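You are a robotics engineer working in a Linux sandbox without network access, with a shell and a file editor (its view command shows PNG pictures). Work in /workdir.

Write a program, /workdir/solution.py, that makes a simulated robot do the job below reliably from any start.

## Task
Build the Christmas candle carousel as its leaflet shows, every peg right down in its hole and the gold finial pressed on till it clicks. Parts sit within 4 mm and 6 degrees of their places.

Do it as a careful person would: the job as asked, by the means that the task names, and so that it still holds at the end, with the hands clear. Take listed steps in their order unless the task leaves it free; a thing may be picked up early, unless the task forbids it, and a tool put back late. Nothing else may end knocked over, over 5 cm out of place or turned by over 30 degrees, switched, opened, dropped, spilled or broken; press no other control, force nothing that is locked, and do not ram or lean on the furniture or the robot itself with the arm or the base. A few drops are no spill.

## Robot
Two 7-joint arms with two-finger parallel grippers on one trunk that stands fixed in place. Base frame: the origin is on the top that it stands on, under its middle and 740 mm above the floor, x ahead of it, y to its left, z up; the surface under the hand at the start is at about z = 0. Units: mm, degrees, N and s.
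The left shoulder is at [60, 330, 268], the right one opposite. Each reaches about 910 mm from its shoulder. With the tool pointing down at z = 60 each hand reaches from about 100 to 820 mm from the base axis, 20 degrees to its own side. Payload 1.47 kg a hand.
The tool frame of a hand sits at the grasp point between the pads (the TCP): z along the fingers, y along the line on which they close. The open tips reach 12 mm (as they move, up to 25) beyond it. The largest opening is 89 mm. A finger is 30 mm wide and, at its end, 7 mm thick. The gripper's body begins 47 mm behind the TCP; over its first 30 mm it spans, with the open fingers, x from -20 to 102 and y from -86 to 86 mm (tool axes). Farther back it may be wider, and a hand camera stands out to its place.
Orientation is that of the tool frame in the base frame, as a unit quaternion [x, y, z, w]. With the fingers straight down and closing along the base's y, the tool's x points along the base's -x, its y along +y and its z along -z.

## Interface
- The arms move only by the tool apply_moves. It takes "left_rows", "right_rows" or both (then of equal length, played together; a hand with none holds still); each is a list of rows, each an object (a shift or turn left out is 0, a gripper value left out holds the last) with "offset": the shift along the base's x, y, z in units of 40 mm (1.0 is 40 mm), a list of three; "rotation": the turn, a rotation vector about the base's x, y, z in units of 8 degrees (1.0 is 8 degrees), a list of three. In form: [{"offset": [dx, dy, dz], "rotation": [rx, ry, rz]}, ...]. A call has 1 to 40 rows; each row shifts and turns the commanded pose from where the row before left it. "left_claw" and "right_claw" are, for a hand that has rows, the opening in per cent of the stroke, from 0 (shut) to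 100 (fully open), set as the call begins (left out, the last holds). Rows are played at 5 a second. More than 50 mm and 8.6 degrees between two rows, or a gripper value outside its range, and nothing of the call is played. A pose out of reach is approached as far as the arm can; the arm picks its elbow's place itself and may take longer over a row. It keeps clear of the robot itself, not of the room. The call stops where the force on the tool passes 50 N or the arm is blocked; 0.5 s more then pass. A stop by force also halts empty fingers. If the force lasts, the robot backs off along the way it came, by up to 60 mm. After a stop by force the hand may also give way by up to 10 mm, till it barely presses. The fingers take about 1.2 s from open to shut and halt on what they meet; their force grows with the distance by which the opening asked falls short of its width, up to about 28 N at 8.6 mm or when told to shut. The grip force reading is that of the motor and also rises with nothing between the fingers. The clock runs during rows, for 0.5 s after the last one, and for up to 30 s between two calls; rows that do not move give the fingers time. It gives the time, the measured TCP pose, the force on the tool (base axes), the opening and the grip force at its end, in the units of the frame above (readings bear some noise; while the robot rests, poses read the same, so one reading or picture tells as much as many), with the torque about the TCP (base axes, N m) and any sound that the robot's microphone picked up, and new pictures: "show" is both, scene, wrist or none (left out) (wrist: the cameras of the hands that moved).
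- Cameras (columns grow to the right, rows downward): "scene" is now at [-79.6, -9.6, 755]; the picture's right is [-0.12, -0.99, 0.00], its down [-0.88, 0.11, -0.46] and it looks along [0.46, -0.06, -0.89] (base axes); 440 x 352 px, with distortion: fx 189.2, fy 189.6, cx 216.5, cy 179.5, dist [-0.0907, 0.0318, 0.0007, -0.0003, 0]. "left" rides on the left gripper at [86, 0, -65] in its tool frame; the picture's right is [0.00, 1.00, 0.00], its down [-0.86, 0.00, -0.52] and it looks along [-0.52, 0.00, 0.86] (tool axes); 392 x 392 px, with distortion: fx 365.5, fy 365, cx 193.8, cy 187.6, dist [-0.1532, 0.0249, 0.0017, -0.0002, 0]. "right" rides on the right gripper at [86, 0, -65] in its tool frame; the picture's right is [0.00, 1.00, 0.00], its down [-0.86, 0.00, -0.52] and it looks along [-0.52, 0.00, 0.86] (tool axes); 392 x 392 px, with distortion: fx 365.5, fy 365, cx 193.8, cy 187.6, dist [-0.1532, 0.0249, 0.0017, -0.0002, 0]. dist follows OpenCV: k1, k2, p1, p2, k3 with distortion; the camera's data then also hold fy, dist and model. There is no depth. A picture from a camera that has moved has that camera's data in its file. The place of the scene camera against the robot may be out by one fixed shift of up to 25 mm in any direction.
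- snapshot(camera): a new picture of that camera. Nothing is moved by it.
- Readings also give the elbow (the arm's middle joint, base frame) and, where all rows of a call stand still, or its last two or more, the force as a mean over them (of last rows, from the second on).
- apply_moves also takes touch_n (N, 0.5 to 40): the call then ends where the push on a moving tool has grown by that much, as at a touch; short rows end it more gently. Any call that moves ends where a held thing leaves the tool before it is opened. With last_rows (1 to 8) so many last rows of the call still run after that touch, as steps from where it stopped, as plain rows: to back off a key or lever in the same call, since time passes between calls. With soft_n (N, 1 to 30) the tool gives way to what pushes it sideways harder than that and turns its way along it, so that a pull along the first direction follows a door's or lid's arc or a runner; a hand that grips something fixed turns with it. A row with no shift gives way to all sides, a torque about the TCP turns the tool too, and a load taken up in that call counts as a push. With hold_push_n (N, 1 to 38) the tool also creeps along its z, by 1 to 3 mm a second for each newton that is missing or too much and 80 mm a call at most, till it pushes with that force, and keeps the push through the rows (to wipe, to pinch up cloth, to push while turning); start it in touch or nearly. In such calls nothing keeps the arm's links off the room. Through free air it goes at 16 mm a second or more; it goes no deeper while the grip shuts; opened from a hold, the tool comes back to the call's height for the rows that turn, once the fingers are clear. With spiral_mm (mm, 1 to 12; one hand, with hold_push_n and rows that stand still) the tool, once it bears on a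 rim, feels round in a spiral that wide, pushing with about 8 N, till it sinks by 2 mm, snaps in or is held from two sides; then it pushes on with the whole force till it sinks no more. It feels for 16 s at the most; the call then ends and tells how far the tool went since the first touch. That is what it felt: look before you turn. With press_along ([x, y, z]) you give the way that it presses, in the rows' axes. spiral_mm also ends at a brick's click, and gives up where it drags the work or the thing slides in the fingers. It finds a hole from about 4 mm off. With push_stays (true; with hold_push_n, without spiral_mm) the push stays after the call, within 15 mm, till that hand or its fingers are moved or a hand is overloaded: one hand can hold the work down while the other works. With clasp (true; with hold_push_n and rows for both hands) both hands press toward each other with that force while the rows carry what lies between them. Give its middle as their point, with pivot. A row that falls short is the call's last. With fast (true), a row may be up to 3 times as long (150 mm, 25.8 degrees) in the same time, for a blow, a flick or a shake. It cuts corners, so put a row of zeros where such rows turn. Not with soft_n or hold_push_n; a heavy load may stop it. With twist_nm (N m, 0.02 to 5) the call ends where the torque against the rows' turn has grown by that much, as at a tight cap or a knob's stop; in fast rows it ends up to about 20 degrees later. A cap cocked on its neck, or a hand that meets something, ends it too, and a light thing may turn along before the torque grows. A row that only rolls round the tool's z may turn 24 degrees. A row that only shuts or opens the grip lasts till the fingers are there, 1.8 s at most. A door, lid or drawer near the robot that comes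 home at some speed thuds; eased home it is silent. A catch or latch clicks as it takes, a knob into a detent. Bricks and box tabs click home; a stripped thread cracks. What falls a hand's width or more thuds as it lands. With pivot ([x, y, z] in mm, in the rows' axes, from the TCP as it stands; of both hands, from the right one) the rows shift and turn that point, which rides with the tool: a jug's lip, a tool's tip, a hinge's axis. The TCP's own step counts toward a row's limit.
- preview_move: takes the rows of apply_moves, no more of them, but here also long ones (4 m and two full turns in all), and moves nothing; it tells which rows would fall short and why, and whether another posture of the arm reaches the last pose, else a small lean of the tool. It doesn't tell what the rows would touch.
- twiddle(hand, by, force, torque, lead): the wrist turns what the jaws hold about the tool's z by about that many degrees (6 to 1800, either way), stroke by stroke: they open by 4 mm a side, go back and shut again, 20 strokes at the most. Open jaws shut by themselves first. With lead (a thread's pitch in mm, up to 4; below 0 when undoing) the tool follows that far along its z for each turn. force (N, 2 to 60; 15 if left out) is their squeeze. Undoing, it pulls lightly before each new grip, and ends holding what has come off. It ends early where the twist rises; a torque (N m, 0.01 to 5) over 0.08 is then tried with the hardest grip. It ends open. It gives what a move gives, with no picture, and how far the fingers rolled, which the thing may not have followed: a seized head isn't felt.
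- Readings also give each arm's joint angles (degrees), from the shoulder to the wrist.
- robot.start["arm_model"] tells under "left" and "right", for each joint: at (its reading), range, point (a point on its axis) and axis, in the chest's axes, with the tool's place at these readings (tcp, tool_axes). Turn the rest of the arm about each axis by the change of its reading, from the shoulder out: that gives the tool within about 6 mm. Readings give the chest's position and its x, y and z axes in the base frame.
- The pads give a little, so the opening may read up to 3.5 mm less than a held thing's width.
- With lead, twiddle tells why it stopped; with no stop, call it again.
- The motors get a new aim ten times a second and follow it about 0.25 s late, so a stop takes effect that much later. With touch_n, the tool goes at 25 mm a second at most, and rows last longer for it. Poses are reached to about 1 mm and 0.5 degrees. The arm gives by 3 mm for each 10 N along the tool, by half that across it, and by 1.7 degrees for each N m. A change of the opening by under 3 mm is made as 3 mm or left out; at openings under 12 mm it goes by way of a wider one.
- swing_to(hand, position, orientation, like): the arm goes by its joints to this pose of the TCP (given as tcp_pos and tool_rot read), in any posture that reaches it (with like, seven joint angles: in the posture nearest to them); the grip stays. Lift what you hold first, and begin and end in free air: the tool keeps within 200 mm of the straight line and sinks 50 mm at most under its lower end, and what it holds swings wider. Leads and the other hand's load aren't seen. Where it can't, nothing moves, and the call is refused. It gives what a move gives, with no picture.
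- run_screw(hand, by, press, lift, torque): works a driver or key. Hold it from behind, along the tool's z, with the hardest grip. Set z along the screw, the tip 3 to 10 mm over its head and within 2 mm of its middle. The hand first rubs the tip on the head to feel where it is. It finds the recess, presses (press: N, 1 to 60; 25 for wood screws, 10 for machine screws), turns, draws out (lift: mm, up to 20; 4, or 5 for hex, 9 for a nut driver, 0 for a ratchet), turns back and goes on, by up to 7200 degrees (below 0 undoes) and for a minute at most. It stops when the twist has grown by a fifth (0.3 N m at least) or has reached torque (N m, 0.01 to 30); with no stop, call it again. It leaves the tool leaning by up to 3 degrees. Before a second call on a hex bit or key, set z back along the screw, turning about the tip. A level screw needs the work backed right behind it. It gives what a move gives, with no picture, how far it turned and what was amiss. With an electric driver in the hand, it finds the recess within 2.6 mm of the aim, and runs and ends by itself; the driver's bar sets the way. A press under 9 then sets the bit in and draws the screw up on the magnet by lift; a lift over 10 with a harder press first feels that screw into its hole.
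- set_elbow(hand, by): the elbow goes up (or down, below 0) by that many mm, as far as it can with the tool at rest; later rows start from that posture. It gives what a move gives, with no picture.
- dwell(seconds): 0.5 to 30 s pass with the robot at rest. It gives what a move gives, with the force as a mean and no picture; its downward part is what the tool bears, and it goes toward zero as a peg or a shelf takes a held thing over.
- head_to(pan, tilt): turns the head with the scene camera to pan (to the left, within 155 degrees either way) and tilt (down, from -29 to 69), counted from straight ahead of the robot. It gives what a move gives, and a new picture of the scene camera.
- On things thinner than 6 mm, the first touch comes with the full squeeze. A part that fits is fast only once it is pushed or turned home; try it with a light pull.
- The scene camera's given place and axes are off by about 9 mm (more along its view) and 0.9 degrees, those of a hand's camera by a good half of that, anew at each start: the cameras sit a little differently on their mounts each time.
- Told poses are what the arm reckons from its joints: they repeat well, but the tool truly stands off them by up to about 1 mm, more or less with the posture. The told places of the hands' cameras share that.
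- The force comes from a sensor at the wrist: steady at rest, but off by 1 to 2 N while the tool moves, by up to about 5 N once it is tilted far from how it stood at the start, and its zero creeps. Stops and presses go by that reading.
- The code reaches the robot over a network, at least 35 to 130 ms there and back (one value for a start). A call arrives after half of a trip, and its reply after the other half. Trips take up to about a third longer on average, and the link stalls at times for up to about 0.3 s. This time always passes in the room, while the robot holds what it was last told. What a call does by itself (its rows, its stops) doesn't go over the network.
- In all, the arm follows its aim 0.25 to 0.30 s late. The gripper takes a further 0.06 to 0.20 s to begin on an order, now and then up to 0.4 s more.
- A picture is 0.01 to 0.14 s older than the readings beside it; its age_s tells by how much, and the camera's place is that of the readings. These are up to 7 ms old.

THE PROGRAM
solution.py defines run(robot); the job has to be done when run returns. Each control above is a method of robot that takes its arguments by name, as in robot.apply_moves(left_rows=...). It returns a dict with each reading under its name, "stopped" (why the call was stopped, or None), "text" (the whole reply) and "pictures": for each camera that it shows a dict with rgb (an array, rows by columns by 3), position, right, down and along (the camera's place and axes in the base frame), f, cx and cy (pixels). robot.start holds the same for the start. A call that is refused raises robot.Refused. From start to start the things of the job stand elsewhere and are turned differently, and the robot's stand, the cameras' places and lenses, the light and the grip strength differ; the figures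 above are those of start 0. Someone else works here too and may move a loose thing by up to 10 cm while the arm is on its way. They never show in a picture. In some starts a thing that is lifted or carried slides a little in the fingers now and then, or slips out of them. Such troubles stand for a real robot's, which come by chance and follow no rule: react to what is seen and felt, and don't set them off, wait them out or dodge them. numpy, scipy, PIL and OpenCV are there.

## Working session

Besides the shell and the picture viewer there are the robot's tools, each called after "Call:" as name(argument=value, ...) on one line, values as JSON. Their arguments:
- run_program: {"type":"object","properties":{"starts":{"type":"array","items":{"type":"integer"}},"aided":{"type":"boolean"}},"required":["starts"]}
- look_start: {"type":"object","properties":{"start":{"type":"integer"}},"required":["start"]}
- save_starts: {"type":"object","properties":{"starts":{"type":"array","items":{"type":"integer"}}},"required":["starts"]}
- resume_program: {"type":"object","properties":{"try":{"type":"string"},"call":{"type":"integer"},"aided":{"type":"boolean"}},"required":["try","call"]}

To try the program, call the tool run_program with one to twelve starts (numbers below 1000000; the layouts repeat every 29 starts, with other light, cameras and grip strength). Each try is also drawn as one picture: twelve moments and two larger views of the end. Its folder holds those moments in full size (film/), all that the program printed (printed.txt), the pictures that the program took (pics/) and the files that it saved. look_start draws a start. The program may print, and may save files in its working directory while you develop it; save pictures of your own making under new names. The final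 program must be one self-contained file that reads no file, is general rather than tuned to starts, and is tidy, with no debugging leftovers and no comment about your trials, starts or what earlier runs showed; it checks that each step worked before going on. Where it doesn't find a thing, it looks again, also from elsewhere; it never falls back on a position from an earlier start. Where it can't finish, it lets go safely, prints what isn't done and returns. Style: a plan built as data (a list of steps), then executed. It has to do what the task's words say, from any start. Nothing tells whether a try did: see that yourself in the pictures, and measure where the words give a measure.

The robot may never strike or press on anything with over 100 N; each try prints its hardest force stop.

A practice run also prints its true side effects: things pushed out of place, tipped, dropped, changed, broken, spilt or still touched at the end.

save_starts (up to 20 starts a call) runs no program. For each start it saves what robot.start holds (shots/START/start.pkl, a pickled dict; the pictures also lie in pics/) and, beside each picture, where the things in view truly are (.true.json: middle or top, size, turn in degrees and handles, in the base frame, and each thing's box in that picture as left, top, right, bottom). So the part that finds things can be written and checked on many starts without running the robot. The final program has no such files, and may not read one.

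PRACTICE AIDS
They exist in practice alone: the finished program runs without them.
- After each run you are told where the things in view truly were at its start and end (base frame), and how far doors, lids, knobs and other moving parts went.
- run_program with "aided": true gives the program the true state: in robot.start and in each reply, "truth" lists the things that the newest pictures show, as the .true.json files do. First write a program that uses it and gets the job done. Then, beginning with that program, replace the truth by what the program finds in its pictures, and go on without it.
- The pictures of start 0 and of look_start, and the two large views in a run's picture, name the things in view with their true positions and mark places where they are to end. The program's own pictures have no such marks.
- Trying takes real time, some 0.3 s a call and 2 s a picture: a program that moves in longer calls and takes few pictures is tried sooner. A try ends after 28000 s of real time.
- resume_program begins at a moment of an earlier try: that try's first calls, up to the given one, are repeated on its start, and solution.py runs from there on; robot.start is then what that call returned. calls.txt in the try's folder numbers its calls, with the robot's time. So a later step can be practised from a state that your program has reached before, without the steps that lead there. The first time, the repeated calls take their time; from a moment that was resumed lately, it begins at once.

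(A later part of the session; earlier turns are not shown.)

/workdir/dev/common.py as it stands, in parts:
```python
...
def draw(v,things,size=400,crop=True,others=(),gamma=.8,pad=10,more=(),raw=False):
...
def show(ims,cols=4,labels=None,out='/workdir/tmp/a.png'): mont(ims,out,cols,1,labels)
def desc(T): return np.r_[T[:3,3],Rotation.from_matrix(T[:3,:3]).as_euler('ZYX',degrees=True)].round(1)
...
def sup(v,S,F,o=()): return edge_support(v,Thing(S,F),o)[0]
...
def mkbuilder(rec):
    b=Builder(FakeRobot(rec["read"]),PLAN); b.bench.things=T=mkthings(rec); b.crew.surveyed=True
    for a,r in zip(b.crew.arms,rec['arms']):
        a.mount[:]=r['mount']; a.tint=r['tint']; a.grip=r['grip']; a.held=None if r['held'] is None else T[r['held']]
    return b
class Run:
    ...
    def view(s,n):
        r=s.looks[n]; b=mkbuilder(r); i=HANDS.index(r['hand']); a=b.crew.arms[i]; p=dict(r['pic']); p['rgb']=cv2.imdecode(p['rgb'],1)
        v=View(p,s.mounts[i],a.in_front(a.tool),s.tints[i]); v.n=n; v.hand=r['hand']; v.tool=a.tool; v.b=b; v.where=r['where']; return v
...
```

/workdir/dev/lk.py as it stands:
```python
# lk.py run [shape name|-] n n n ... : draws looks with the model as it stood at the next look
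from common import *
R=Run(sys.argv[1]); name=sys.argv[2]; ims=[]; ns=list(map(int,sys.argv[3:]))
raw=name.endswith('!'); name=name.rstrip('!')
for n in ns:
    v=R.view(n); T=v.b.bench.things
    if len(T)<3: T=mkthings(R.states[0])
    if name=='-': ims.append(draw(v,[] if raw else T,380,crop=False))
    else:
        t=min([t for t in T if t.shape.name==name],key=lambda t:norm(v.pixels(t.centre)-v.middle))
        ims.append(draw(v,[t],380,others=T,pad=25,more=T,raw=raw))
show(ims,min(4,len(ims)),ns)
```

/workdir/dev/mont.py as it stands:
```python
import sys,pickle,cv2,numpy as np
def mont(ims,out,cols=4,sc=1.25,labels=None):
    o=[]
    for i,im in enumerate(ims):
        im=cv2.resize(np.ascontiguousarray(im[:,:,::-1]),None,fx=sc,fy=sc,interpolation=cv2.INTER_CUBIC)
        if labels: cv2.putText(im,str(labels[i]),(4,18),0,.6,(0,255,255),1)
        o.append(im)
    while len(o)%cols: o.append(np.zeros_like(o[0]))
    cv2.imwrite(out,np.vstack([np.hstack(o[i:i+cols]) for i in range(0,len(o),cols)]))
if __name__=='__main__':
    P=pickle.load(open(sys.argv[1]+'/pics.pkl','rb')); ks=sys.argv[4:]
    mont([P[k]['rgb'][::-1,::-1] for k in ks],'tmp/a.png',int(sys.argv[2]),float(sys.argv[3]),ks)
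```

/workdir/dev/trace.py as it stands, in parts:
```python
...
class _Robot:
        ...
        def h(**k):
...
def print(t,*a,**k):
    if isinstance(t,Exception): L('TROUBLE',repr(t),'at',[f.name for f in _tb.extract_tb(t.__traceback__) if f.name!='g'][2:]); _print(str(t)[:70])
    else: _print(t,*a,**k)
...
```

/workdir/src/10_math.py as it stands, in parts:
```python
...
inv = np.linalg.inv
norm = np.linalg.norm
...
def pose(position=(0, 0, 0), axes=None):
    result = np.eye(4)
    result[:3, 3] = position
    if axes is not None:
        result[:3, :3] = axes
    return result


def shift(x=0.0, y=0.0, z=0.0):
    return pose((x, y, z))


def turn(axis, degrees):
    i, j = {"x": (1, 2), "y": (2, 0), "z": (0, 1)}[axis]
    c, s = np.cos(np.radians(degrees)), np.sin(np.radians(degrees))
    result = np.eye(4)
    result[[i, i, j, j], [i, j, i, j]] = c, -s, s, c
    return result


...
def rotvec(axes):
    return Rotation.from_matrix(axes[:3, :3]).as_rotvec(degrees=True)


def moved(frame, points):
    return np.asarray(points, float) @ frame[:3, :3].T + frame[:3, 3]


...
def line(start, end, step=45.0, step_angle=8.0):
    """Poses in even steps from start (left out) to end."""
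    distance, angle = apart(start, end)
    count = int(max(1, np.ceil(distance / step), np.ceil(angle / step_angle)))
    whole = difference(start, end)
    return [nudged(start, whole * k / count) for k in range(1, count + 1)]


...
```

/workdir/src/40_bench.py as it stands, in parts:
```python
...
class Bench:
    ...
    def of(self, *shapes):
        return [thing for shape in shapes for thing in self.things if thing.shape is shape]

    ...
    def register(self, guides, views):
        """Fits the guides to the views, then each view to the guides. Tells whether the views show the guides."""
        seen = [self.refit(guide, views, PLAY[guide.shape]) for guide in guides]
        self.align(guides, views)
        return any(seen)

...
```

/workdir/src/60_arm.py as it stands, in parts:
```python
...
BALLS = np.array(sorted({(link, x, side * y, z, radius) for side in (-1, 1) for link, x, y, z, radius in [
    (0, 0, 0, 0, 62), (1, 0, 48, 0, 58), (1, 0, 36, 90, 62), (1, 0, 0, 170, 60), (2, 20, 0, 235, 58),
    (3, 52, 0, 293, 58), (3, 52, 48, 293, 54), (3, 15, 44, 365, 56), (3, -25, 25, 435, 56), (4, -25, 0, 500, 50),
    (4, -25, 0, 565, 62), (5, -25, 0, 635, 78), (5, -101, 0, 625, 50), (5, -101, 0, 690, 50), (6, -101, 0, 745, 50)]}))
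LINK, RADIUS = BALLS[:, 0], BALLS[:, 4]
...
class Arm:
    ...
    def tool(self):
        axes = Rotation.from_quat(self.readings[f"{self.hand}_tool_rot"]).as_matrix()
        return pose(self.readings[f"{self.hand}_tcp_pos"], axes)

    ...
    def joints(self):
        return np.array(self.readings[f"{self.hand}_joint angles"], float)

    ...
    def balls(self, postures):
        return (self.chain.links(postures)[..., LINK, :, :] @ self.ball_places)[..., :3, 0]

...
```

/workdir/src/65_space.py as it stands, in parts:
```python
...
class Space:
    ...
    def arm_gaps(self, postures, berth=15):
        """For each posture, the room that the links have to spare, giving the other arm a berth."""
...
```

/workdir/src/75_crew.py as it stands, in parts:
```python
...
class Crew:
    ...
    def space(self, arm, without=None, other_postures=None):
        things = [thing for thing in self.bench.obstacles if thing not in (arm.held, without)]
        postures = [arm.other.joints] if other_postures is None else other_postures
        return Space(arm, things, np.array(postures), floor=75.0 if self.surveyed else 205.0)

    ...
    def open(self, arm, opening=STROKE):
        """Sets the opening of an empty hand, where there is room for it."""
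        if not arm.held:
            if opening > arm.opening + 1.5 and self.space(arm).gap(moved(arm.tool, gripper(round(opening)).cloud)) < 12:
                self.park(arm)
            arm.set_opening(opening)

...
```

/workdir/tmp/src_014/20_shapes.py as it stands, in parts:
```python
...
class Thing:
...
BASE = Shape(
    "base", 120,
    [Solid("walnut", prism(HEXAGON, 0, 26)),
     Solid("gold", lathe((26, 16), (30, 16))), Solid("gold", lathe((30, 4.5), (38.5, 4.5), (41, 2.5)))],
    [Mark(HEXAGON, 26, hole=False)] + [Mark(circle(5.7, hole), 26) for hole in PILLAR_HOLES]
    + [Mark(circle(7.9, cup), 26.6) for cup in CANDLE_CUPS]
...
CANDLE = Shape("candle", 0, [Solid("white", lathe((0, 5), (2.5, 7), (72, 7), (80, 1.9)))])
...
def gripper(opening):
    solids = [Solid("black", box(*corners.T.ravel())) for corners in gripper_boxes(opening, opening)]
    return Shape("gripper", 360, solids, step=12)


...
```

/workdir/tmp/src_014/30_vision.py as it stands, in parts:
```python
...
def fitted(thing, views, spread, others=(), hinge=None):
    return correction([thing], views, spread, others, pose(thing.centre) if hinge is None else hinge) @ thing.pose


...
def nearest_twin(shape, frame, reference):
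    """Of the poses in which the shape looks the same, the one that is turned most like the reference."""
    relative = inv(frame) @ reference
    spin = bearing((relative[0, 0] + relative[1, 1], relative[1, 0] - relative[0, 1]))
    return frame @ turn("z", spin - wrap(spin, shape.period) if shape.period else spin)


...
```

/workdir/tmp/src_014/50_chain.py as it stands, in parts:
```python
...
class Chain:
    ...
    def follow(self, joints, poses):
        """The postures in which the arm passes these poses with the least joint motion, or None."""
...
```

```bash
cd /workdir/dev && cat > lg.sh <<'EOF'
#!/bin/bash
# lg.sh RUN c0 c1 [exclude-regex]
awk -F'[][ ]' -v a=$2 -v b=$3 '$2>=a && $2<=b' /workdir/runs/$1/log.txt | grep -v "  look [0-9]" | grep -Ev "${4:-zzzz}" | sed -E "s/ +/ /g; s/\[ /[/g; s/ [0-9]+s\]/]/; s/\{'touch_n': ([0-9.]+)\}/t\1/; s/ \((left|right) hand\): the force on the tool cha.*//; s/insert\///" | cut -c1-${W:-130}
EOF
chmod +x lg.sh; ./lg.sh 016_start2 275 326 "settle|travel"; python3 lk.py 016_start2 '-!' 69 71 72 73
```

```text
[275] . glide l [358.3 54.8 106. ] F [0. -0.6 -0.3] w 13.6 t4 
[275] at [-0.1 0.2 26.9 0.1 -0.2 0.1] t4
[276] . post_onlooker/look l [358.4 54.7 106.5] F [-0.1 -0.4 -0.4] w 13.6 {'show': 'wrist'} 
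[279] . post_onlooker/close_view/view_from/look r [443.7 -27.5 131.4] F [-0.3 -0.2 0.3] w 88.7 {'show': 'wrist'} 
[279] refit base [62, 63] 0.56 d [0.1 -0.4 -0.1 0.1 -0. 0.1] -> [310.6 122.4 -0.1 37. -0. 0.1]
[279] measure candle [62, 63] True 0.82 dgrip [-1.1 0.6 2.1 -0.1 -1.2 0.1]
[280] . glide l [357.4 54.7 101.6] F [0.4 -0.6 -0.6] w 13.6 
[280] at [-0.4 -0.7 20.5 -0.3 -0.2 -0.2] {}
[281] at [0.1 0.2 17.4 0.3 -0. -0.2] {}
[282] . push_in/glide l [358.2 54.8 91.4] F [0.4 0.1 0. ] w 13.6 t2.5 STOP row 10
[282] at [0.2 -0. 10.2 0.2 -0. -0.2] touch t2.5
[283] . push_in/glide l [358.3 54.9 91.3] F [-0.1 -0.1 0.9] w 13.6 t3 STOP row 2
[283] at [-0. -0.1 10.1 0.1 0.2 -0. ] touch t3
[284] . push_in/glide l [358.2 54.7 90.7] F [0. -0.2 0.9] w 13.6 t7 STOP row 3
[284] at [-0.4 -0.3 9.5 0.1 0.4 0.2] touch t7
[285] . glide l [357.8 55. 101.7] F [0.1 -0.5 -0.5] w 13.6 
[285] at [0. -0.4 20.6 -0.3 -0.2 0. ] {}
[286] . look/look l [357.8 55.3 101.3] F [0.3 -0.3 -0.5] w 13.6 {'show': 'wrist'} 
[287] . look/look r [443.7 -27.5 131.4] F [-0.3 -0.1 0.3] w 88.7 {'show': 'wrist'} 
[287] refit base [64, 65] 0.56 d [-0.1 0. 0.1 -0. -0. -0.1] -> [310.6 122.5 0. 36.9 -0. 0. ]
[287] measure candle [64, 65] True 0.81 dgrip [-0.2 -0.1 -0.1 -0. -0.6 -0. ]
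[288] . glide l [357.9 54.2 101.1] F [0.3 -0.4 -0.7] w 13.6 
[288] at [0.4 -0.2 19.9 0.5 0.1 -0.2] {}
[291] at [0.2 0.4 17.9 -0.1 0.1 -0.3] {}
[292] . push_in/glide l [357.9 54.9 92.3] F [0.1 -0.3 -0.2] w 13.6 t2.5 STOP row 9
[292] at [0.5 -0.1 11.1 -0.1 0.1 0.3] touch t2.5
[293] . push_in/glide l [357.4 54.6 92.3] F [0.3 -0.1 0.3] w 13.6 t3 STOP row 3
[293] at [-0. -0.4 11.1 -0.1 0.1 0.3] touch t3
[294] . push_in/glide l [357.6 54.6 92.1] F [0.1 -0.2 1.6] w 13.6 t7 STOP row 4
[294] at [0.1 -0.3 10.9 0.1 0.2 0.3] touch t7
[295] . glide l [357.1 54.6 101.9] F [0.2 -0.1 -0.5] w 13.6 
[295] at [0.1 -0.3 20.7 0.1 -0.3 -0.2] {}
[296] . look/look l [357.2 54.7 101.7] F [0.2 -0.1 -0.5] w 13.6 {'show': 'wrist'} 
[297] . look/look r [443.7 -27.5 131.4] F [-0.3 0.1 0.1] w 88.7 {'show': 'wrist'} 
[297] refit base [66, 67] 0.58 d [0.2 0.1 0. 0. -0. -0. ] -> [310.8 122.5 0. 36.9 -0. 0. ]
[297] measure candle [66, 67] True 0.82 dgrip [0.1 -0. 0.1 0. 0. 0. ]
[298] . glide l [357.3 54.7 101.7] F [0.5 -0.2 -0.4] w 13.6 
[298] at [-0.3 -0.3 20.5 0. 0.2 -0.2] {}
[300] at [-0.3 0.1 16.7 0.1 0.2 0.3] {}
[301] . push_in/glide l [357.5 54.4 92.8] F [-0.2 -0.2 0. ] w 13.6 t2.5 STOP row 9
[301] at [0.4 -0.4 11.6 0.2 -0.2 -0.1] touch t2.5
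[302] . push_in/glide l [357.5 54.7 92.6] F [0.1 0.1 -0.3] w 13.6 t3 STOP row 2
[302] at [0.2 -0.3 11.4 0. -0.1 -0.2] touch t3
[303] . push_in/glide l [357.7 54.8 92.5] F [0.3 0. 1. ] w 13.6 t7 STOP row 4
[303] at [0.4 -0.2 11.3 0. -0.1 -0.2] touch t7
[304] . glide l [357.8 55.5 101.6] F [0.2 -0.3 -0.4] w 13.6 
[304] at [0.7 0.5 20.4 -0. -0.2 -0.2] {}
[305] . look/look l [357.9 55.6 101.4] F [0.1 -0.3 -0.5] w 13.6 {'show': 'wrist'} 
[306] . look/look r [443.7 -27.5 131.4] F [-0.2 -0.3 0.3] w 88.7 {'show': 'wrist'} 
[306] refit base [68, 69] 0.58 d [-0. 0.1 -0. 0. -0. 0.1] -> [310.7 122.6 -0. 37. -0. 0.1]
[306] measure candle [68, 69] True 0.81 dgrip [-0.2 -0. -0.1 -0. -0.1 -0. ]
[307] . glide l [356.9 54. 101.5] F [0.3 -0.5 -0.5] w 13.6 
[307] at [-0.5 -1.1 20.4 0. -0.1 0.2] {}
[308] at [0.4 0.8 18.2 -0. 0.1 -0.2] {}
[309] . push_in/glide l [358. 55.4 92.2] F [0.3 -0.1 0. ] w 13.6 t2.5 STOP row 9
[309] at [0.2 0.2 11.1 -0. 0.3 -0. ] touch t2.5
[310] . push_in/glide l [358. 54.9 92.2] F [0.3 -0.1 0.3] w 13.6 t3 STOP row 3
[310] at [0.2 -0.3 11.1 -0. 0.3 -0. ] touch t3
[311] . push_in/glide l [357.9 55.1 92.2] F [0.1 -0.3 0.8] w 13.6 t7 STOP row 4
[311] at [0.1 -0.1 11.1 -0. 0.3 -0. ] touch t7
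[312] . glide l [358.3 55.8 101.5] F [-0.1 -0.1 -0.5] w 13.6 
[312] at [0.7 0.6 20.4 -0. 0.1 -0. ] {}
[313] . post_onlooker/look l [358.3 55.9 101.3] F [0. -0.1 -0.5] w 13.6 {'show': 'wrist'} 
[315] . post_onlooker/close_view/view_from/look r [463.2 -3. 124.4] F [-0.4 0.2 0.4] w 88.7 {'show': 'wrist'} 
[315] refit base [70, 71] 0.56 d [-0.1 -0.1 0. -0. -0. 0. ] -> [310.6 122.5 0. 37. -0. 0. ]
[315] measure candle [70, 71] True 0.79 dgrip [0.5 -0.2 -0.3 -0.4 2.4 -0.1]
[316] . glide l [360.1 54.9 101.3] F [0.4 -0.4 -0.6] w 13.6 
[316] at [0.9 0.6 20.5 -0.2 -0.6 -0.1] {}
[319] at [-0.2 -0.9 17.4 -0.1 0. 0.1] {}
[320] . push_in/glide l [359.6 54.5 89.6] F [0.3 0. -0.4] w 13.6 t2.5 
[320] at [-0.3 0.4 8.7 -0.1 0. 0.1] t2.5
[321] . push_in/glide l [359.4 54.2 80.1] F [0.4 -0.2 0.1] w 13.6 t3 STOP row 6
[321] at [-0.5 0.1 -0.8 -0.1 0. 0.1] touch t3
[322] . release/let_go/set_opening l [359.4 54.2 80. ] F [0.1 -0.1 -0.1] w 23.5 {'left_claw': 26.51685393258427} 
[323] . release/glide l [343.4 56.3 142.8] F [0.5 0. -0.4] w 23.5 
[324] . release/look/look l [343.5 56.6 142.5] F [0.1 -0.1 -0.6] w 23.5 {'show': 'wrist'} 
[325] . release/look/look r [463.2 -2.9 124.4] F [-0.5 0.1 0.2] w 88.7 {'show': 'wrist'} 
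[325] refit base [72, 73] 0.55 d [-0.2 -1. 0. -0. 0. -2. ] -> [310.4 121.6 0. 35. -0. 0. ]
[325] refit candle [72, 73] 0.92 d [0.3 -0. -0.1 0.4 -1. -0. ] -> [360. 51.1 11.1 35. -1. -0.2]
[325] SEATED candle [0.2, -0.2, -0.1, -0.3, -1.0, 0.0] 0.92
[325] === advance candle real 794 cpu 115
[325] choose candle [254.1 -126.1 6. 3.8 0.8 -0.1] direct 2.3 s -> ('left', 'cost', 0.8, 'grasp', [0.0, 0.0, 65.9, 75.0, 0.0, 180.
```

View /workdir/tmp/a.png

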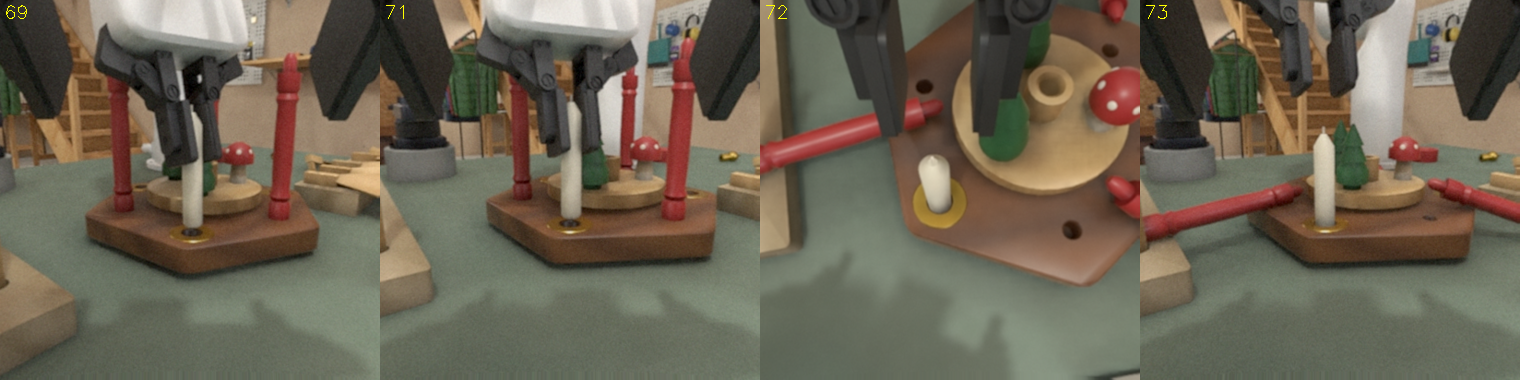

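```bash
cd /workdir/dev && grep -E "TROUBLE|SOUND|SEATED (hub|fin|vane|spin)|PREVIEW" ../runs/016_start8/log.txt | cut -c1-170 | head -20
```

```text
[23 42s] PREVIEW left hand would fall short: row 1 (row 1: the arm would meet the robot's body; short by 12.0 mm and 0.0 degrees; another posture of the arm reaches th fi
[43 109s] PREVIEW right hand would fall short: row 1 (row 1: the arm would meet the robot's body; short by 9.0 mm and 0.0 degrees; another posture of the arm reaches th t
[438 809s] SEATED spindle [-0.6, 0.4, 0.2, 0.0, 0.1, 0.0] 0.75
[450 839s] TROUBLE Trouble('the right arm fell short by 11 mm and 0 degrees') at ['advance', 'add_part', 'take', 'glide']
[482 905s] SEATED hub [-0.5, -0.2, -0.7, 0.7, -0.2, 0.0] 0.82 yaw -0.8
[502 951s] SOUND {'stopped (right hand)': 'the held thing left the tool; the commanded pose is now the measured one'} approach/go/travel/swing
[502 951s] TROUBLE Trouble('the finial slipped out of the right hand') at ['advance', 'add_part', 'seat', 'approach', 'go', 'travel', 'swing', 'call']
[544 1046s] SEATED finial [-0.2, -0.3, 1.1, -0.4, 0.5, -0.0] 0.71 parent yaw -1.0
[560 1068s] SOUND {'heard': 'snap'} press_home/press
[593 1126s] SEATED vane [0.3, 0.1, 1.5, -1.0, 1.2, -0.3] 0.8 yaw -0.8 parent yaw -0.6
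[625 1182s] SEATED vane [2.5, 0.2, 0.7, 1.0, 3.2, -0.4] 0.8 yaw -1.0 parent yaw -0.8
[659 1245s] SEATED vane [0.6, 0.1, 0.8, -0.4, 1.9, 0.2] 0.84 yaw -0.7 parent yaw -0.9
[716 1337s] SEATED vane [0.1, 0.4, 0.9, -0.5, 1.7, -0.1] 0.9 yaw -2.3 parent yaw -2.3
[755 1410s] SEATED vane [-0.0, 0.8, 1.3, -0.2, 2.2, 0.8] 0.84 yaw -1.5 parent yaw -2.4
[798 1501s] SEATED vane [1.5, 1.0, 0.4, -0.5, 1.8, 2.6] 0.75 yaw -3.3 parent yaw -6.0
[862 1637s] SEATED vane [1.9, -1.8, -0.2, 0.4, 3.1, -5.0] 0.77 yaw -6.3 parent yaw -1.4
[932 1786s] TROUBLE Trouble("the hub isn't where it was") at ['advance', 'add_part', 'seat', 'insert']
[983 1964s] PREVIEW left hand would fall short: row 1 (row 1: the arm would meet the robot's body; short by 12.0 mm and 0.0 degrees; another posture of the arm reaches th
[1007 2061s] PREVIEW left hand would fall short: row 1 (row 1: the arm would meet the robot's body; short by 15.0 mm and 0.0 degrees; another posture of the arm reaches t
[1055 2266s] PREVIEW left hand would fall short: row 1 (row 1: the arm would meet the robot's body; short by 12.0 mm and 0.0 degrees; another posture of the arm reaches t
```

```bash
cd /workdir/dev && grep -E "AUDIT|audit (vane|hub|spin)|choose vane" ../runs/016_start8/log.txt | tail -n +8 | cut -c1-110 | head -24; ./lg.sh 016_start8 800 812 " \. " | grep "vane\|hub\|spindle" | cut -c1-120; grep "take/" ../runs/016_start8/log.txt | awk -F'[][ ]' '$2>862 && $2<932' | grep -v travel | cut -c1-120 | sed 's/  */ /g'
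```

```text
[808 1523s] AUDIT False
[808 1523s]   audit spindle [0.1, 0.2, 0.7, -0.3, 0.0, -0.0] 0.75
[808 1523s]   audit hub [1.9, -0.9, 1.3, -0.2, 0.8, 0.0] 0.57 yaw -5.9
[808 1523s]   audit vane [-1.5, 2.4, -1.0, 1.0, 1.1, 3.7] 0.72 yaw -2.2 parent yaw -5.9
[808 1523s]   audit vane [-1.5, -0.2, -1.8, 0.3, 2.3, 3.0] 0.82 yaw -2.9 parent yaw -5.9
[808 1523s]   audit vane [-0.8, -1.9, -0.7, 0.0, 2.5, 3.4] 0.79 yaw -2.5 parent yaw -5.9
[808 1523s]   audit vane [-2.3, -2.0, -0.8, -0.3, 2.3, 3.5] 0.79 yaw -2.4 parent yaw -5.9
[808 1523s]   audit vane [0.6, -0.5, -2.7, -0.4, 2.0, 2.8] 0.64 yaw -3.1 parent yaw -5.9
[808 1523s] choose vane [323.7 -60.8 215.1  85.2   2.4  -0.3] direct 1.1 s -> ('left', 'cost', 4.6, 'grasp', [
[820 1547s] choose vane [329.2 -55.7 267.3  80.  -38.8   2.1] direct 0.0 s -> None
[820 1547s] choose vane [329.2 -55.7 267.3  80.  -38.8   2.1] turning 0.0 s -> None
[820 1547s] choose vane [329.2 -55.7 267.3  80.  -38.8   2.1] turning 0.3 s -> ('left', 'cost', 30.0, 'grasp',
[831 1572s] choose vane [200.5 164.5  17.8  22.2  13.9 -27.8] direct 1.3 s -> ('right', 'cost', 6.4, 'grasp', 
[873 1661s] AUDIT False
[873 1661s]   audit spindle [0.1, 0.2, 0.7, -0.3, 0.0, -0.0] 0.75
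[873 1661s]   audit hub [2.3, -1.8, 0.0, 0.6, -0.1, 0.0] 0.58 yaw -1.5
[873 1661s]   audit vane [-1.6, -0.1, -0.1, 1.0, 2.1, -3.3] 0.71 yaw -4.8 parent yaw -1.5
[873 1661s]   audit vane [-1.5, -3.0, -0.1, 1.0, 1.2, -3.9] 0.79 yaw -5.4 parent yaw -1.5
[873 1661s]   audit vane [-1.8, 0.9, -1.6, -1.1, 1.5, -5.7] 0.67 yaw -7.3 parent yaw -1.5
[873 1661s]   audit vane [0.7, -3.0, -1.5, 0.7, 1.9, -4.1] 0.64 yaw -5.7 parent yaw -1.5
[873 1661s]   audit vane [2.3, 1.5, 0.2, -0.7, 2.5, -3.4] 0.77 yaw -5.0 parent yaw -1.5
[873 1661s] choose vane [ 320.1 -104.5  215.5  -97.     1.9   -0.7] direct 1.4 s -> ('left', 'cost', 3.7, 'gra
[886 1690s] choose vane [ 324.7 -121.6  263.8  -98.2  -65.2    4.3] direct 0.0 s -> None
[886 1690s] choose vane [ 324.7 -121.6  263.8  -98.2  -65.2    4.3] turning 0.0 s -> None
[808] refit vane [164, 165, 166] 0.72 d [-2.6 1.4 -2.5 2. 0.7 3.9] -> [342. -74.6 214.7 25.8 2. 0.7]
[808] refit vane [164, 165, 166] 0.73 d [-4.2 0. -1.4 1.4 -2. 3.5] -> [323.7 -60.8 215.1 85.2 2.4 -0.3]
[808] refit vane [164, 165, 166] 0.82 d [1.8 1. -2.7 -0.5 -0.6 2.8] -> [306.6 -91.2 214.6 -154.9 1.3 0.7]
[808] refit vane [164, 165, 166] 0.79 d [-2.2 1.2 -1.5 0.8 -0.7 3.5] -> [320.1 -103.8 215.7 -94.5 1.7 -0.5]
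[808] refit vane [164, 165, 166] 0.79 d [-3.6 -0.8 -2. 0. 0.2 2.7] -> [338.3 -97.1 215.3 -34.4 2.5 -1.2]
[808] refit vane [164, 165, 166] 0.64 d [1.6 0.6 -3.2 -0.2 -0.2 0.2] -> [308.1 -70.5 213.4 144.9 1.9 0.6]
[808] audit spindle [0.1, 0.2, 0.7, -0.3, 0.0, -0.0] 0.75
[808] audit hub [1.9, -0.9, 1.3, -0.2, 0.8, 0.0] 0.57 yaw -5.9
[808] audit vane [-1.5, 2.4, -1.0, 1.0, 1.1, 3.7] 0.72 yaw -2.2 parent yaw -5.9
[808] audit vane [-1.5, -0.2, -1.8, 0.3, 2.3, 3.0] 0.82 yaw -2.9 parent yaw -5.9
[808] audit vane [-0.8, -1.9, -0.7, 0.0, 2.5, 3.4] 0.79 yaw -2.5 parent yaw -5.9
[808] audit vane [-2.3, -2.0, -0.8, -0.3, 2.3, 3.5] 0.79 yaw -2.4 parent yaw -5.9
[808] audit vane [0.6, -0.5, -2.7, -0.4, 2.0, 2.8] 0.64 yaw -3.1 parent yaw -5.9
[808] === advance vane real 1892 cpu 250
[808] choose vane [323.7 -60.8 215.1 85.2 2.4 -0.3] direct 1.1 s -> ('left', 'cost', 4.6, 'grasp', [20.6, 0.0, 31.0, 180
[812] refit vane [167] 0.82 d [5.2 -3.1 -0.3 0. 1.7 -1.1] -> [328.9 -63.8 214.7 84.2 2.5 1.4]
[875 1672s] . take/open/set_opening l [264.8 483.5 440.5] F [-0.9 0.1 -0.7] w 21.9 {'left_claw': 24.719101123595507}
[878 1679s] . take/last_look/look l [ 319.4 -122.3 306.4] F [-0.9 0.1 -0.4] w 21.9 {'show': 'wrist'} 
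[878 1679s] look 180 left take/last_look
[879 1680s] . take/glide l [ 323.1 -120.7 293.6] F [-0.9 0. -0.2] w 21.9 
[880 1682s] . take/glide l [ 322.7 -120.4 250.6] F [-1. 0.1 -0.3] w 21.9 {'touch_n': 4} 
[881 1684s] . take/glide l [ 323. -120.7 238.8] F [-0.8 -0.2 0.4] w 21.9 {'touch_n': 3} 
[882 1685s] . take/set_opening l [ 323.1 -120.4 238.6] F [-0.9 0. 0. ] w 12.1 {'left_claw': 0.0} 
[883 1687s] . take/glide l [ 322.6 -120.6 258.7] F [-1. 0.2 -2. ] w 12.1 
[884 1688s] . take/glide l [ 323. -120.3 290.8] F [-0.8 0. -2.1] w 12.1 
[912 1751s] . take/open/set_opening l [295.9 168.1 177.5] F [-1.3 -0.4 -0.4] w 29.9 {'left_claw': 33.70786516853933} 
[914 1756s] . take/last_look/look l [271.4 233.4 97.7] F [-0.3 -1.4 -0.3] w 29.9 {'show': 'wrist'} 
[914 1756s] look 184 left take/last_look
[915 1757s] . take/glide l [267.7 230.4 88.8] F [-0.4 -1.2 -0.2] w 29.9 
[916 1759s] . take/glide l [250.9 219.4 50.1] F [-0.3 -1.4 -0.2] w 29.9 {'touch_n': 4} 
[917 1761s] . take/glide l [247.2 217. 40.3] F [-0.4 -1.2 0. ] w 29.9 {'touch_n': 3} 
[918 1762s] . take/set_opening l [247.2 217. 40.4] F [-0.4 -1.5 0.6] w 13.3 {'left_claw': 0.0} 
[919 1764s] . take/glide l [247.4 217. 59.7] F [-0.4 -1.2 -0.1] w 13.3 
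[920 1765s] . take/glide l [245.7 217.4 92.4] F [-0.5 -1.3 -0.3] w 13.3 
```

View /workdir/runs/016_start5/film.png

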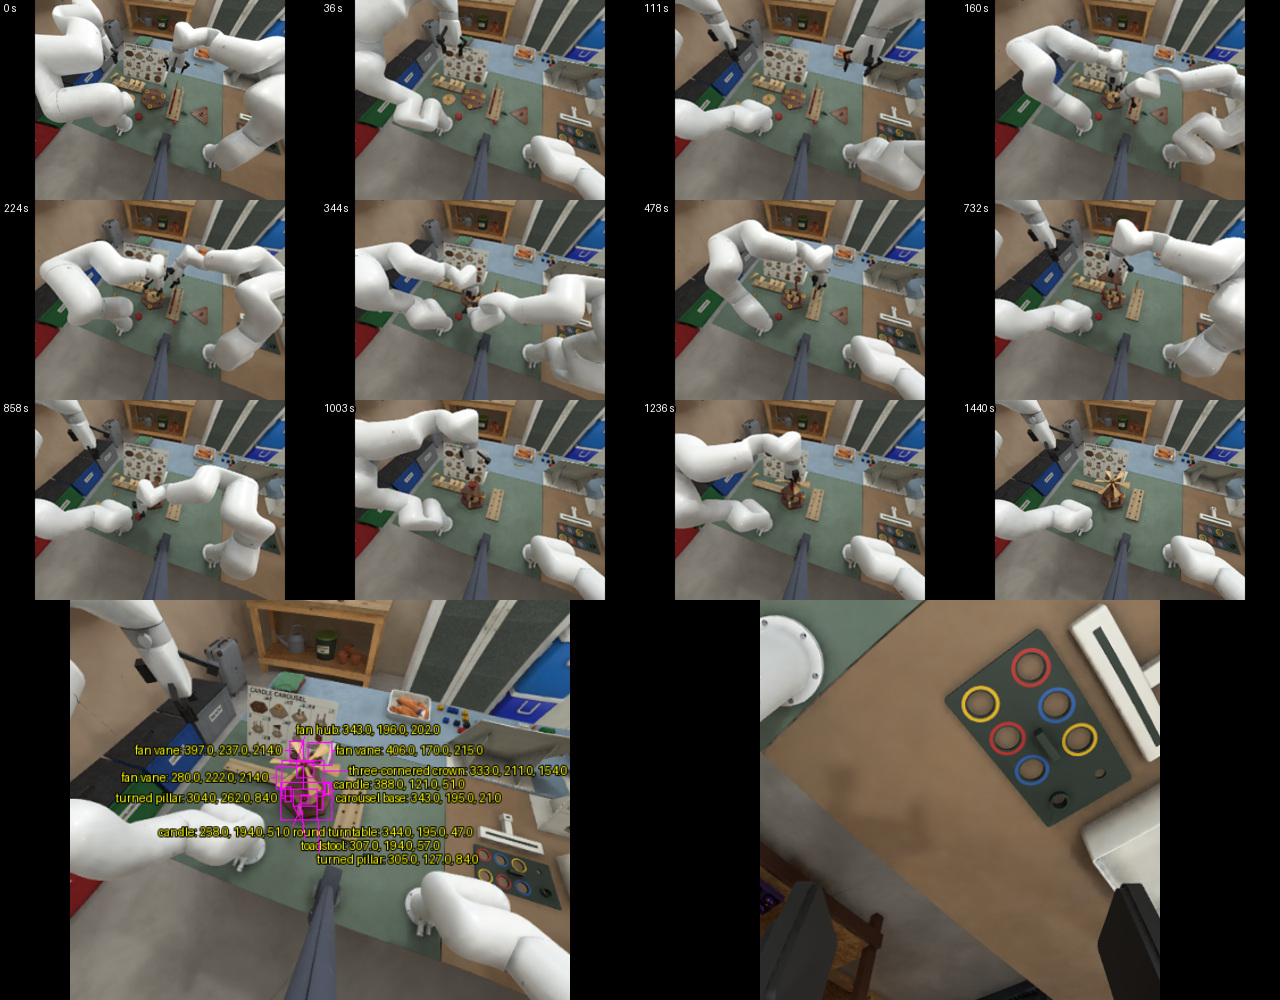

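```bash
cd /workdir; ls runs/016_start5 runs/016_start5/film | tr '\n' ' '; for s in 4 5 6 7; do echo; grep -E "SEATED (hub|fin|vane)" runs/016_start$s/log.txt | sed -E 's/.*SEATED //; s/\[.*\] //; s/parent yaw/p/; s/yaw/y/' | tr '\n' '|'; done
```

```text
runs/016_start5: calls.txt film film.png log.txt looks.pkl pics printed.txt solution.py states.pkl  runs/016_start5/film: 00_0s.png 01_36s.png 02_111s.png 03_160s.png 04_224s.png 05_344s.png 06_478s.png 07_732s.png 08_858s.png 09_1003s.png 10_1236s.png 11_1440s.png 
hub 0.83 y 0.6|finial 0.66 p 1.1|vane 0.81 y 4.0 p 4.2|vane 0.85 y 3.9 p 3.7|vane 0.76 y 4.1 p 3.4|vane 0.82 y 4.5 p 4.7|vane 0.81 y 3.6 p 2.7|vane 0.8 y 2.9 p -1.3|
hub 0.81 y 0.9|finial 0.78 p 0.8|vane 0.9 y 7.5 p 7.1|vane 0.79 y 7.5 p 6.6|vane 0.81 y 6.6 p 6.4|vane 0.88 y 6.6 p 6.3|vane 0.83 y 7.1 p 7.9|vane 0.92 y 6.7 p 9.6|
hub 0.84 y 0.1|finial 0.7 p -0.0|vane 0.85 y 6.1 p 5.6|vane 0.83 y 4.4 p 3.5|vane 0.84 y 6.6 p 6.0|
hub 0.83 y 0.4|finial 0.7 p 1.0|vane 0.88 y -0.5 p 0.0|vane 0.91 y -1.3 p -1.6|vane 0.87 y -3.4 p -3.4|vane 0.86 y -3.4 p -4.2|vane 0.88 y -4.6 p -4.9|vane 0.84 y -3.9 p -1.4|
```

```bash
cd /workdir/dev && cat > t11.py <<'EOF'
from common import *
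R=Run('016_start2'); print([desc(m) for m in R.mounts])
ims=[]
for ns in ((62,63),(68,69),(70,71)):
    V=[R.view(n) for n in ns]; b=V[0].b; a=b.crew.arms[0]; t=a.held; B=b.bench
    g0=R.view(61).b.crew.arms[0].grip
    told=[v.told for v in V]
    B.register(B.of(BASE),V); print('align',[ (moved(v.told@inv(t0),t.pose[:3,3])-t.pose[:3,3]) for v,t0 in zip(V,told)])
    O=[o for o in B.things if o is not t]; h=a.tool@shift(z=15)
    for tilt in (-3,0,3):
        g=Thing(CANDLE,h@turn('y',tilt)@inv(h)@a.tool@g0)
        for sp in ((3, 0.8, 4, 2, 5, 2), (1, 0.7, 1, 1, 2, 1))*2: g.pose=fitted(g,V,sp,O,h)
        gr=inv(a.tool)@nearest_twin(CANDLE,g.pose,a.tool@g0); print(ns,tilt,np.r_[(gr-g0)[:3,3],rotvec(gr@inv(g0))],[round(float(sup(v,CANDLE,g.pose,O)),2) for v in V])
    if ns[0]!=68: ims+=[draw(v,[g],380,others=O,pad=15,more=B.of(BASE)+[g]) for v in V]
show(ims)
EOF
python3 t11.py
```

```text
[array([-3.6, -1.4, -2.5,  0.3, -0. ,  0.2]), array([ -0.2,  -2.1, -11.9,   0. ,  -0.4,  -0.6])]
align [array([-0.12,  0.01, -0.49]), array([-1.21, -1.48, -0.01])]
(62, 63) -3 [ 0.3   0.34  1.08  0.34 -1.54  0.09] [0.76, 0.88]
(62, 63) 0 [ 0.3   0.34  1.08  0.34 -1.54  0.09] [0.77, 0.88]
(62, 63) 3 [ 0.3   0.34  1.08  0.34 -1.55  0.09] [0.76, 0.89]
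align [array([-0.06,  0.06, -0.43]), array([-0.91, -1.37,  0.  ])]
(68, 69) -3 [ 0.42  0.03  1.    0.46 -1.98  0.12] [0.74, 0.9]
(68, 69) 0 [ 0.43  0.01  0.97  0.52 -2.01  0.14] [0.76, 0.9]
(68, 69) 3 [ 0.54  0.06  0.9   0.38 -1.71  0.1 ] [0.72, 0.91]
align [array([-0.09,  0.02, -0.42]), array([-0.77, -1.46, -0.12])]
(70, 71) -3 [0.81 0.15 0.6  0.03 0.38 0.01] [0.74, 0.87]
(70, 71) 0 [0.81 0.15 0.6  0.03 0.38 0.01] [0.74, 0.87]
(70, 71) 3 [0.81 0.14 0.6  0.03 0.38 0.01] [0.74, 0.87]
```

View /workdir/tmp/a.png

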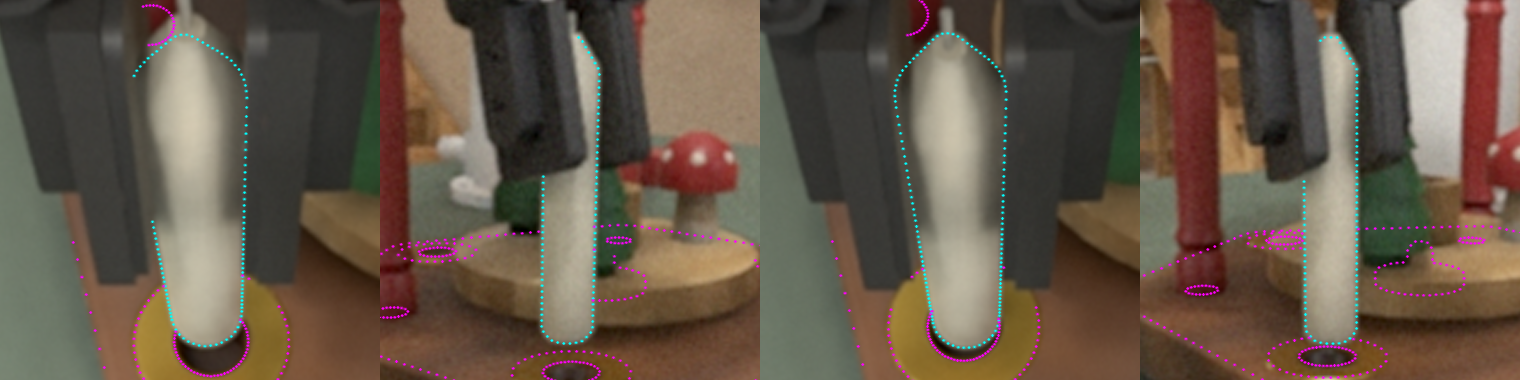

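```bash
cd /workdir/dev && cat > st.py <<'EOF'
# st.py RUN : pushes per insertion, troubles
import sys,glob,re
for d in sorted(glob.glob(f'/workdir/runs/{sys.argv[1]}_start*'),key=lambda s:int(s.split('start')[1])):
    out=[]; n=0
    for l in open(d+'/log.txt'):
        if '   . ' in l and 'push_in/glide' in l and "'touch_n': 2.5" in l: n+=1
        if 'SEATED' in l: out.append(l.split('SEATED ')[1][:3]+(str(n) if n!=1 else '')); n=0
        if 'TROUBLE' in l: out.append('!'+l.split()[0][1:])
        if 'lay_down/let_go' in l: out.append('lay')
    print(d.split('_')[-1],' '.join(out)[:260])
EOF
python3 st.py 016; grep -h "TROUBLE" ../runs/016_start{6,7}/log.txt | head -3 | cut -c1-200;  grep -h "TROUBLE" ../runs/016_start7/log.txt | cut -c1-300; grep -h "SOUND.*reach" ../runs/016_start{6,8}/log.txt | cut -c1-200 | head -5
```

```text
start2 tur fir fir toa pil pil pil can5 can can5 !460 !563 !579 !597 !613 !630 !648 !664 !681 !699 !715 !732 !750 !766 !783 !801
start4 tur fir fir toa pil pil pil can can can cro spi hub lay fin van van van van !687 van lay van
start5 tur fir fir toa pil pil pil can can can cro spi hub fin van van van van van van
start6 tur !80 fir fir toa pil pil pil can can can cro spi hub fin van van lay lay lay !716 lay lay van2 !805 !816 !827 !838 !849 !860 !871 !882 !893 !904 !915 !926 !937 !948 !959 !971
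start7 tur3 fir fir toa pil pil pil can can can cro2 spi hub fin2 van van van van van lay !760 lay lay lay lay lay lay van
start8 tur fir fir toa pil pil pil can can can cro spi !450 hub !502 fin van van van van3 van van lay van lay !932 lay !1117 !1125 !1130 !1135 !1140 !1147 !1152
[80 177s] TROUBLE Trouble('the left arm fell short by 19 mm and 0 degrees') at ['advance', 'add_part', 'take', 'glide']
[716 1385s] TROUBLE Trouble('the left arm fell short by 15 mm and 0 degrees') at ['advance', 'add_part', 'seat', 'release', 'glide']
[805 1583s] TROUBLE Trouble('no hand can take the vane anywhere') at ['advance', 'add_part']
[760 1468s] TROUBLE Trouble('the right arm stopped in row 1 (right hand): the force on the tool passed its limit at 50 N (the readings are from after the stop); the commanded pose is now the measured one') at ['advance', 'add_part', 'take', 'set_opening', 'play']
[78 173s] SOUND {'left hand out of reach, approached as far as the arm can': "row 9 (row 9: the arm would meet the robot's body; short by 5.0 mm and 0.0 degrees)"} take/glide
[91 199s] SOUND {'left hand out of reach, approached as far as the arm can': "row 2 (row 2: the arm would meet the robot's body; short by 9.0 mm and 0.0 degrees)"} take/glide
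[715 1384s] SOUND {'left hand out of reach, approached as far as the arm can': 'row 9 (row 9: the arm is stretched; short by 6.0 mm and 0.0 degrees)'} release/glide
[716 1385s] SOUND {'left hand out of reach, approached as far as the arm can': 'row 2 (row 2: the arm is stretched; short by 6.0 mm and 0.0 degrees)'} release/glide
```

```bash
cd /workdir/dev && W=230 ./lg.sh 016_start6 70 93 "refit|look|opening" | grep -v "park/"; grep -h PREVIEW ../runs/016_start*/log.txt | sed -E 's/.*row 1: ([^;]*);.* ([^ ]*)$/\1 \2/' | sort | uniq -c | sort -rn | head -8 | cut -c1-170; head -c 600 ../runs/016_start6/calls.txt | tail -c 300
```

```text
[73] . take/go/travel/swing l [278.6 -175.8 164.8] F [0.6 0.3 0. ] w 45.6 
[74] . take/go/travel/swing l [157.9 -199.7 177.2] F [1. 0.7 0.1] w 45.6 
[75] . take/go/travel/glide l [168. -245.2 99.7] F [0.8 0.2 0.3] w 45.6 
[77] . take/glide l [165.1 -250.3 92.1] F [0.8 0.1 0.2] w 45.6 
[78] . take/glide l [161.2 -267.1 60.4] F [0.6 0.3 0.2] w 45.6 t4 
[78] SOUND {'left hand out of reach, approached as far as the arm can': "row 9 (row 9: the arm would meet the robot's body; short by 5.0 mm and 0.0 degrees)"} take/glide
[79] . take/glide l [161.1 -267. 60.6] F [0.6 0.3 -0.1] w 45.6 t3 
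[80] . take/glide l [161.2 -267. 60.6] F [0.5 0.3 0.1] w 45.6 t3 
[80] TROUBLE Trouble('the left arm fell short by 19 mm and 0 degrees') at ['advance', 'add_part', 'take', 'glide']
[80] === advance fir tree real 342 cpu 84
[80] choose fir tree [157.6 -282.4 0. 0.9 -0.2 0.1] direct 6.7 s -> ('left', 'cost', 7.6, 'grasp', [2.8, 4.8, 44.0, 60.0, 30.0, 180.0], 'take', [-119.2, -29.8, 0.1], 'leave', [335.7, -99.1, 75.8, -116.5, -30.0, 0.1], 'goal', [3.5,
[82] . take/go/travel/glide l [154.4 -221.8 137.7] F [0.7 -0.1 -0.1] w 37.6 
[83] . take/go/travel/swing l [171. -228.7 133.6] F [0.7 -0.1 -0.1] w 37.6 
[84] . take/go/travel/glide l [175.7 -249.5 100.5] F [0.2 0.1 -0.2] w 37.6 
[86] . take/glide l [174. -254. 92.] F [0.6 0.2 0.2] w 37.6 
[87] . take/glide l [163.1 -271.7 54.4] F [0.4 0.2 0.1] w 37.6 t4 
[88] . take/glide l [161.6 -275.2 48.3] F [0.4 0.2 0.1] w 37.6 t3 
[90] . take/glide l [161.5 -274.8 67.8] F [0.6 0.3 -0.3] w 27.5 
[91] . take/glide l [160.6 -276.6 80.3] F [0.8 0. -0.1] w 27.5 
[91] SOUND {'left hand out of reach, approached as far as the arm can': "row 2 (row 2: the arm would meet the robot's body; short by 9.0 mm and 0.0 degrees)"} take/glide
[93] . approach/go/travel/glide l [152. -230.5 157.7] F [0.8 0.1 0.1] w 27.5 
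      5 the arm would meet the robot's body recover/audit/relocate/look_again/survey/sweep/overview/park/way_to_rest/swung_way/ways_out/reaches
      5 the arm would meet the robot's body parts/look_again/survey/sweep/overview/park/way_to_rest/swung_way/ways_out/reaches
      5 the arm would meet the robot's body first_survey/calibrate/overview/park/way_to_rest/swung_way/ways_out/reaches
      2 the arm would meet the robot's body take/go/way/swung_way/ways_out/reaches
      1 the arm would meet the robot's body take/park/way_to_rest/swung_way/ways_out/reaches
view_move
16 12.3 s preview_move
17 12.4 s preview_move
18 12.4 s preview_move
19 14.7 s swing_to
20 15.5 s apply_moves
21 16.8 s preview_move
22 18.7 s apply_moves
23 19.5 s apply_moves
24 19.6 s preview_move
25 22.6 s apply_moves
26 23.4 s apply_moves
27 23.4 s preview_move
28 26.5 s apply_moves
2
```

```bash
cd /workdir/dev && grep -h "\[44[7-9] \|\[450 " ../runs/016_start8/log.txt | cut -c1-150; cat > t12.py <<'EOF'
from common import *
def rep(run,call,hand,pos):
    R=Run(run); r=[r for r in R.looks.values() if r['call']<=call][-1]; b=mkbuilder(r); a=b.crew.arms[hand]
    T=a.tool; T2=pose(pos,T[:3,:3]); q=a.chain.follow(a.joints,line(T,T2,10))[-1]; B=a.balls(q[None])[0]; print(run,q.round())
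    for f in b.bench.fixtures:
        d=cKDTree(f.cloud).query(B)[0]-RADIUS; d[LINK<2]=999; i=d.argmin(); g=moved(T2,gripper(round(a.opening)).cloud); e=cKDTree(f.cloud).query(g)[0]
        print('  ',f.shape.name,round(d[i]),BALLS[i],B[i].round(),'hand',e.min().round(),g[e.argmin()].round())
    O=a.other.balls(a.other.joints[None])[0]; d=norm(B[:,None]-O,axis=-1)-RADIUS[:,None]-RADIUS; i,j=np.unravel_index(d.argmin(),d.shape); print('   other',d.min().round(),BALLS[i],BALLS[j], 'gaps',b.crew.space(a).arm_gaps(q[None]))
rep('016_start6',78,0,(161,-267,60.6)); rep('016_start6',91,0,(160.6,-276.6,80.3)); rep('016_start6',715,0,None or eval(os.popen("grep '^.716 .* \\. ' ../runs/016_start6/log.txt | sed -E 's/.* l \\[ *([^]]*[0-9.]) *\\] F.*/\\1/; s/ +/,/g'").read()))
EOF
python3 t12.py
```

```text
[447 834s]    . take/glide r [202.1 402.2  80.9] F [ 0.1 -0.3  0.7] w 75.7  
[448 836s]    . take/glide r [196.1 410.7  41.1] F [ 0.  -0.1  0.8] w 75.7 {'touch_n': 4} 
[449 838s]    . take/glide r [195.  411.3  39.3] F [ 0.1 -0.1  0.4] w 75.7 {'touch_n': 3} 
[450 839s]    . take/glide r [195.  411.3  39.2] F [-0.1 -0.3  0.5] w 75.7 {'touch_n': 3} 
[450 839s] TROUBLE Trouble('the right arm fell short by 11 mm and 0 degrees') at ['advance', 'add_part', 'take', 'glide']
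[450 839s] === advance hub real 1067 cpu 152
[450 839s] choose hub [193.7 415.1  -0.5  94.1  -0.3   0. ] direct 4.3 s -> ('left', 'cost', 4.2, 'grasp', [2.0, -3.4, 30.7, -60.0, 30.0, 180.0], 'tak
016_start6 [107.  32. -28. 114.  75.  24.  94.]
   post 30 [  3  15 -44 365  56] [  3.  58. 446.] hand 142.0 [ 181. -123.   91.]
   column 175 [  2  20   0 235  58] [ 29. 192. 457.] hand 405.0 [ 181. -123.   91.]
   column 68 [   6 -101    0  745   50] [ 177. -200.  179.] hand 24.0 [ 126. -285.   48.]
   other 35.0 [  5 -25   0 635  78] [ 1  0 48  0 58] gaps [15.27]
016_start6 [102.  32. -27. 109.  66.  35.  88.]
   post 49 [  3  15 -44 365  56] [ 25.  54. 455.] hand 176.0 [ 156. -178.  151.]
   column 176 [  2  20   0 235  58] [ 41. 192. 459.] hand 438.0 [ 217. -143.  112.]
   column 68 [   6 -101    0  745   50] [ 193. -217.  200.] hand 22.0 [ 126. -287.   67.]
   other 42.0 [  5 -25   0 635  78] [ 1  0 48  0 58] gaps [21.27]
016_start6 [ 75.  55. -43.  28.  29. 120. 151.]
   post 135 [  3  52 -48 293  54] [134.  59. 377.] hand 323.0 [ 312. -169.  267.]
   column 151 [  2  20   0 235  58] [126. 139. 390.] hand 465.0 [ 306. -106.  380.]
   column 249 [   6 -101    0  745   50] [ 341. -229.  416.] hand 200.0 [ 273. -215.  317.]
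   other 50.0 [  3 -25 -25 435  56] [   6 -101    0  745   50] gaps [20.16]
```

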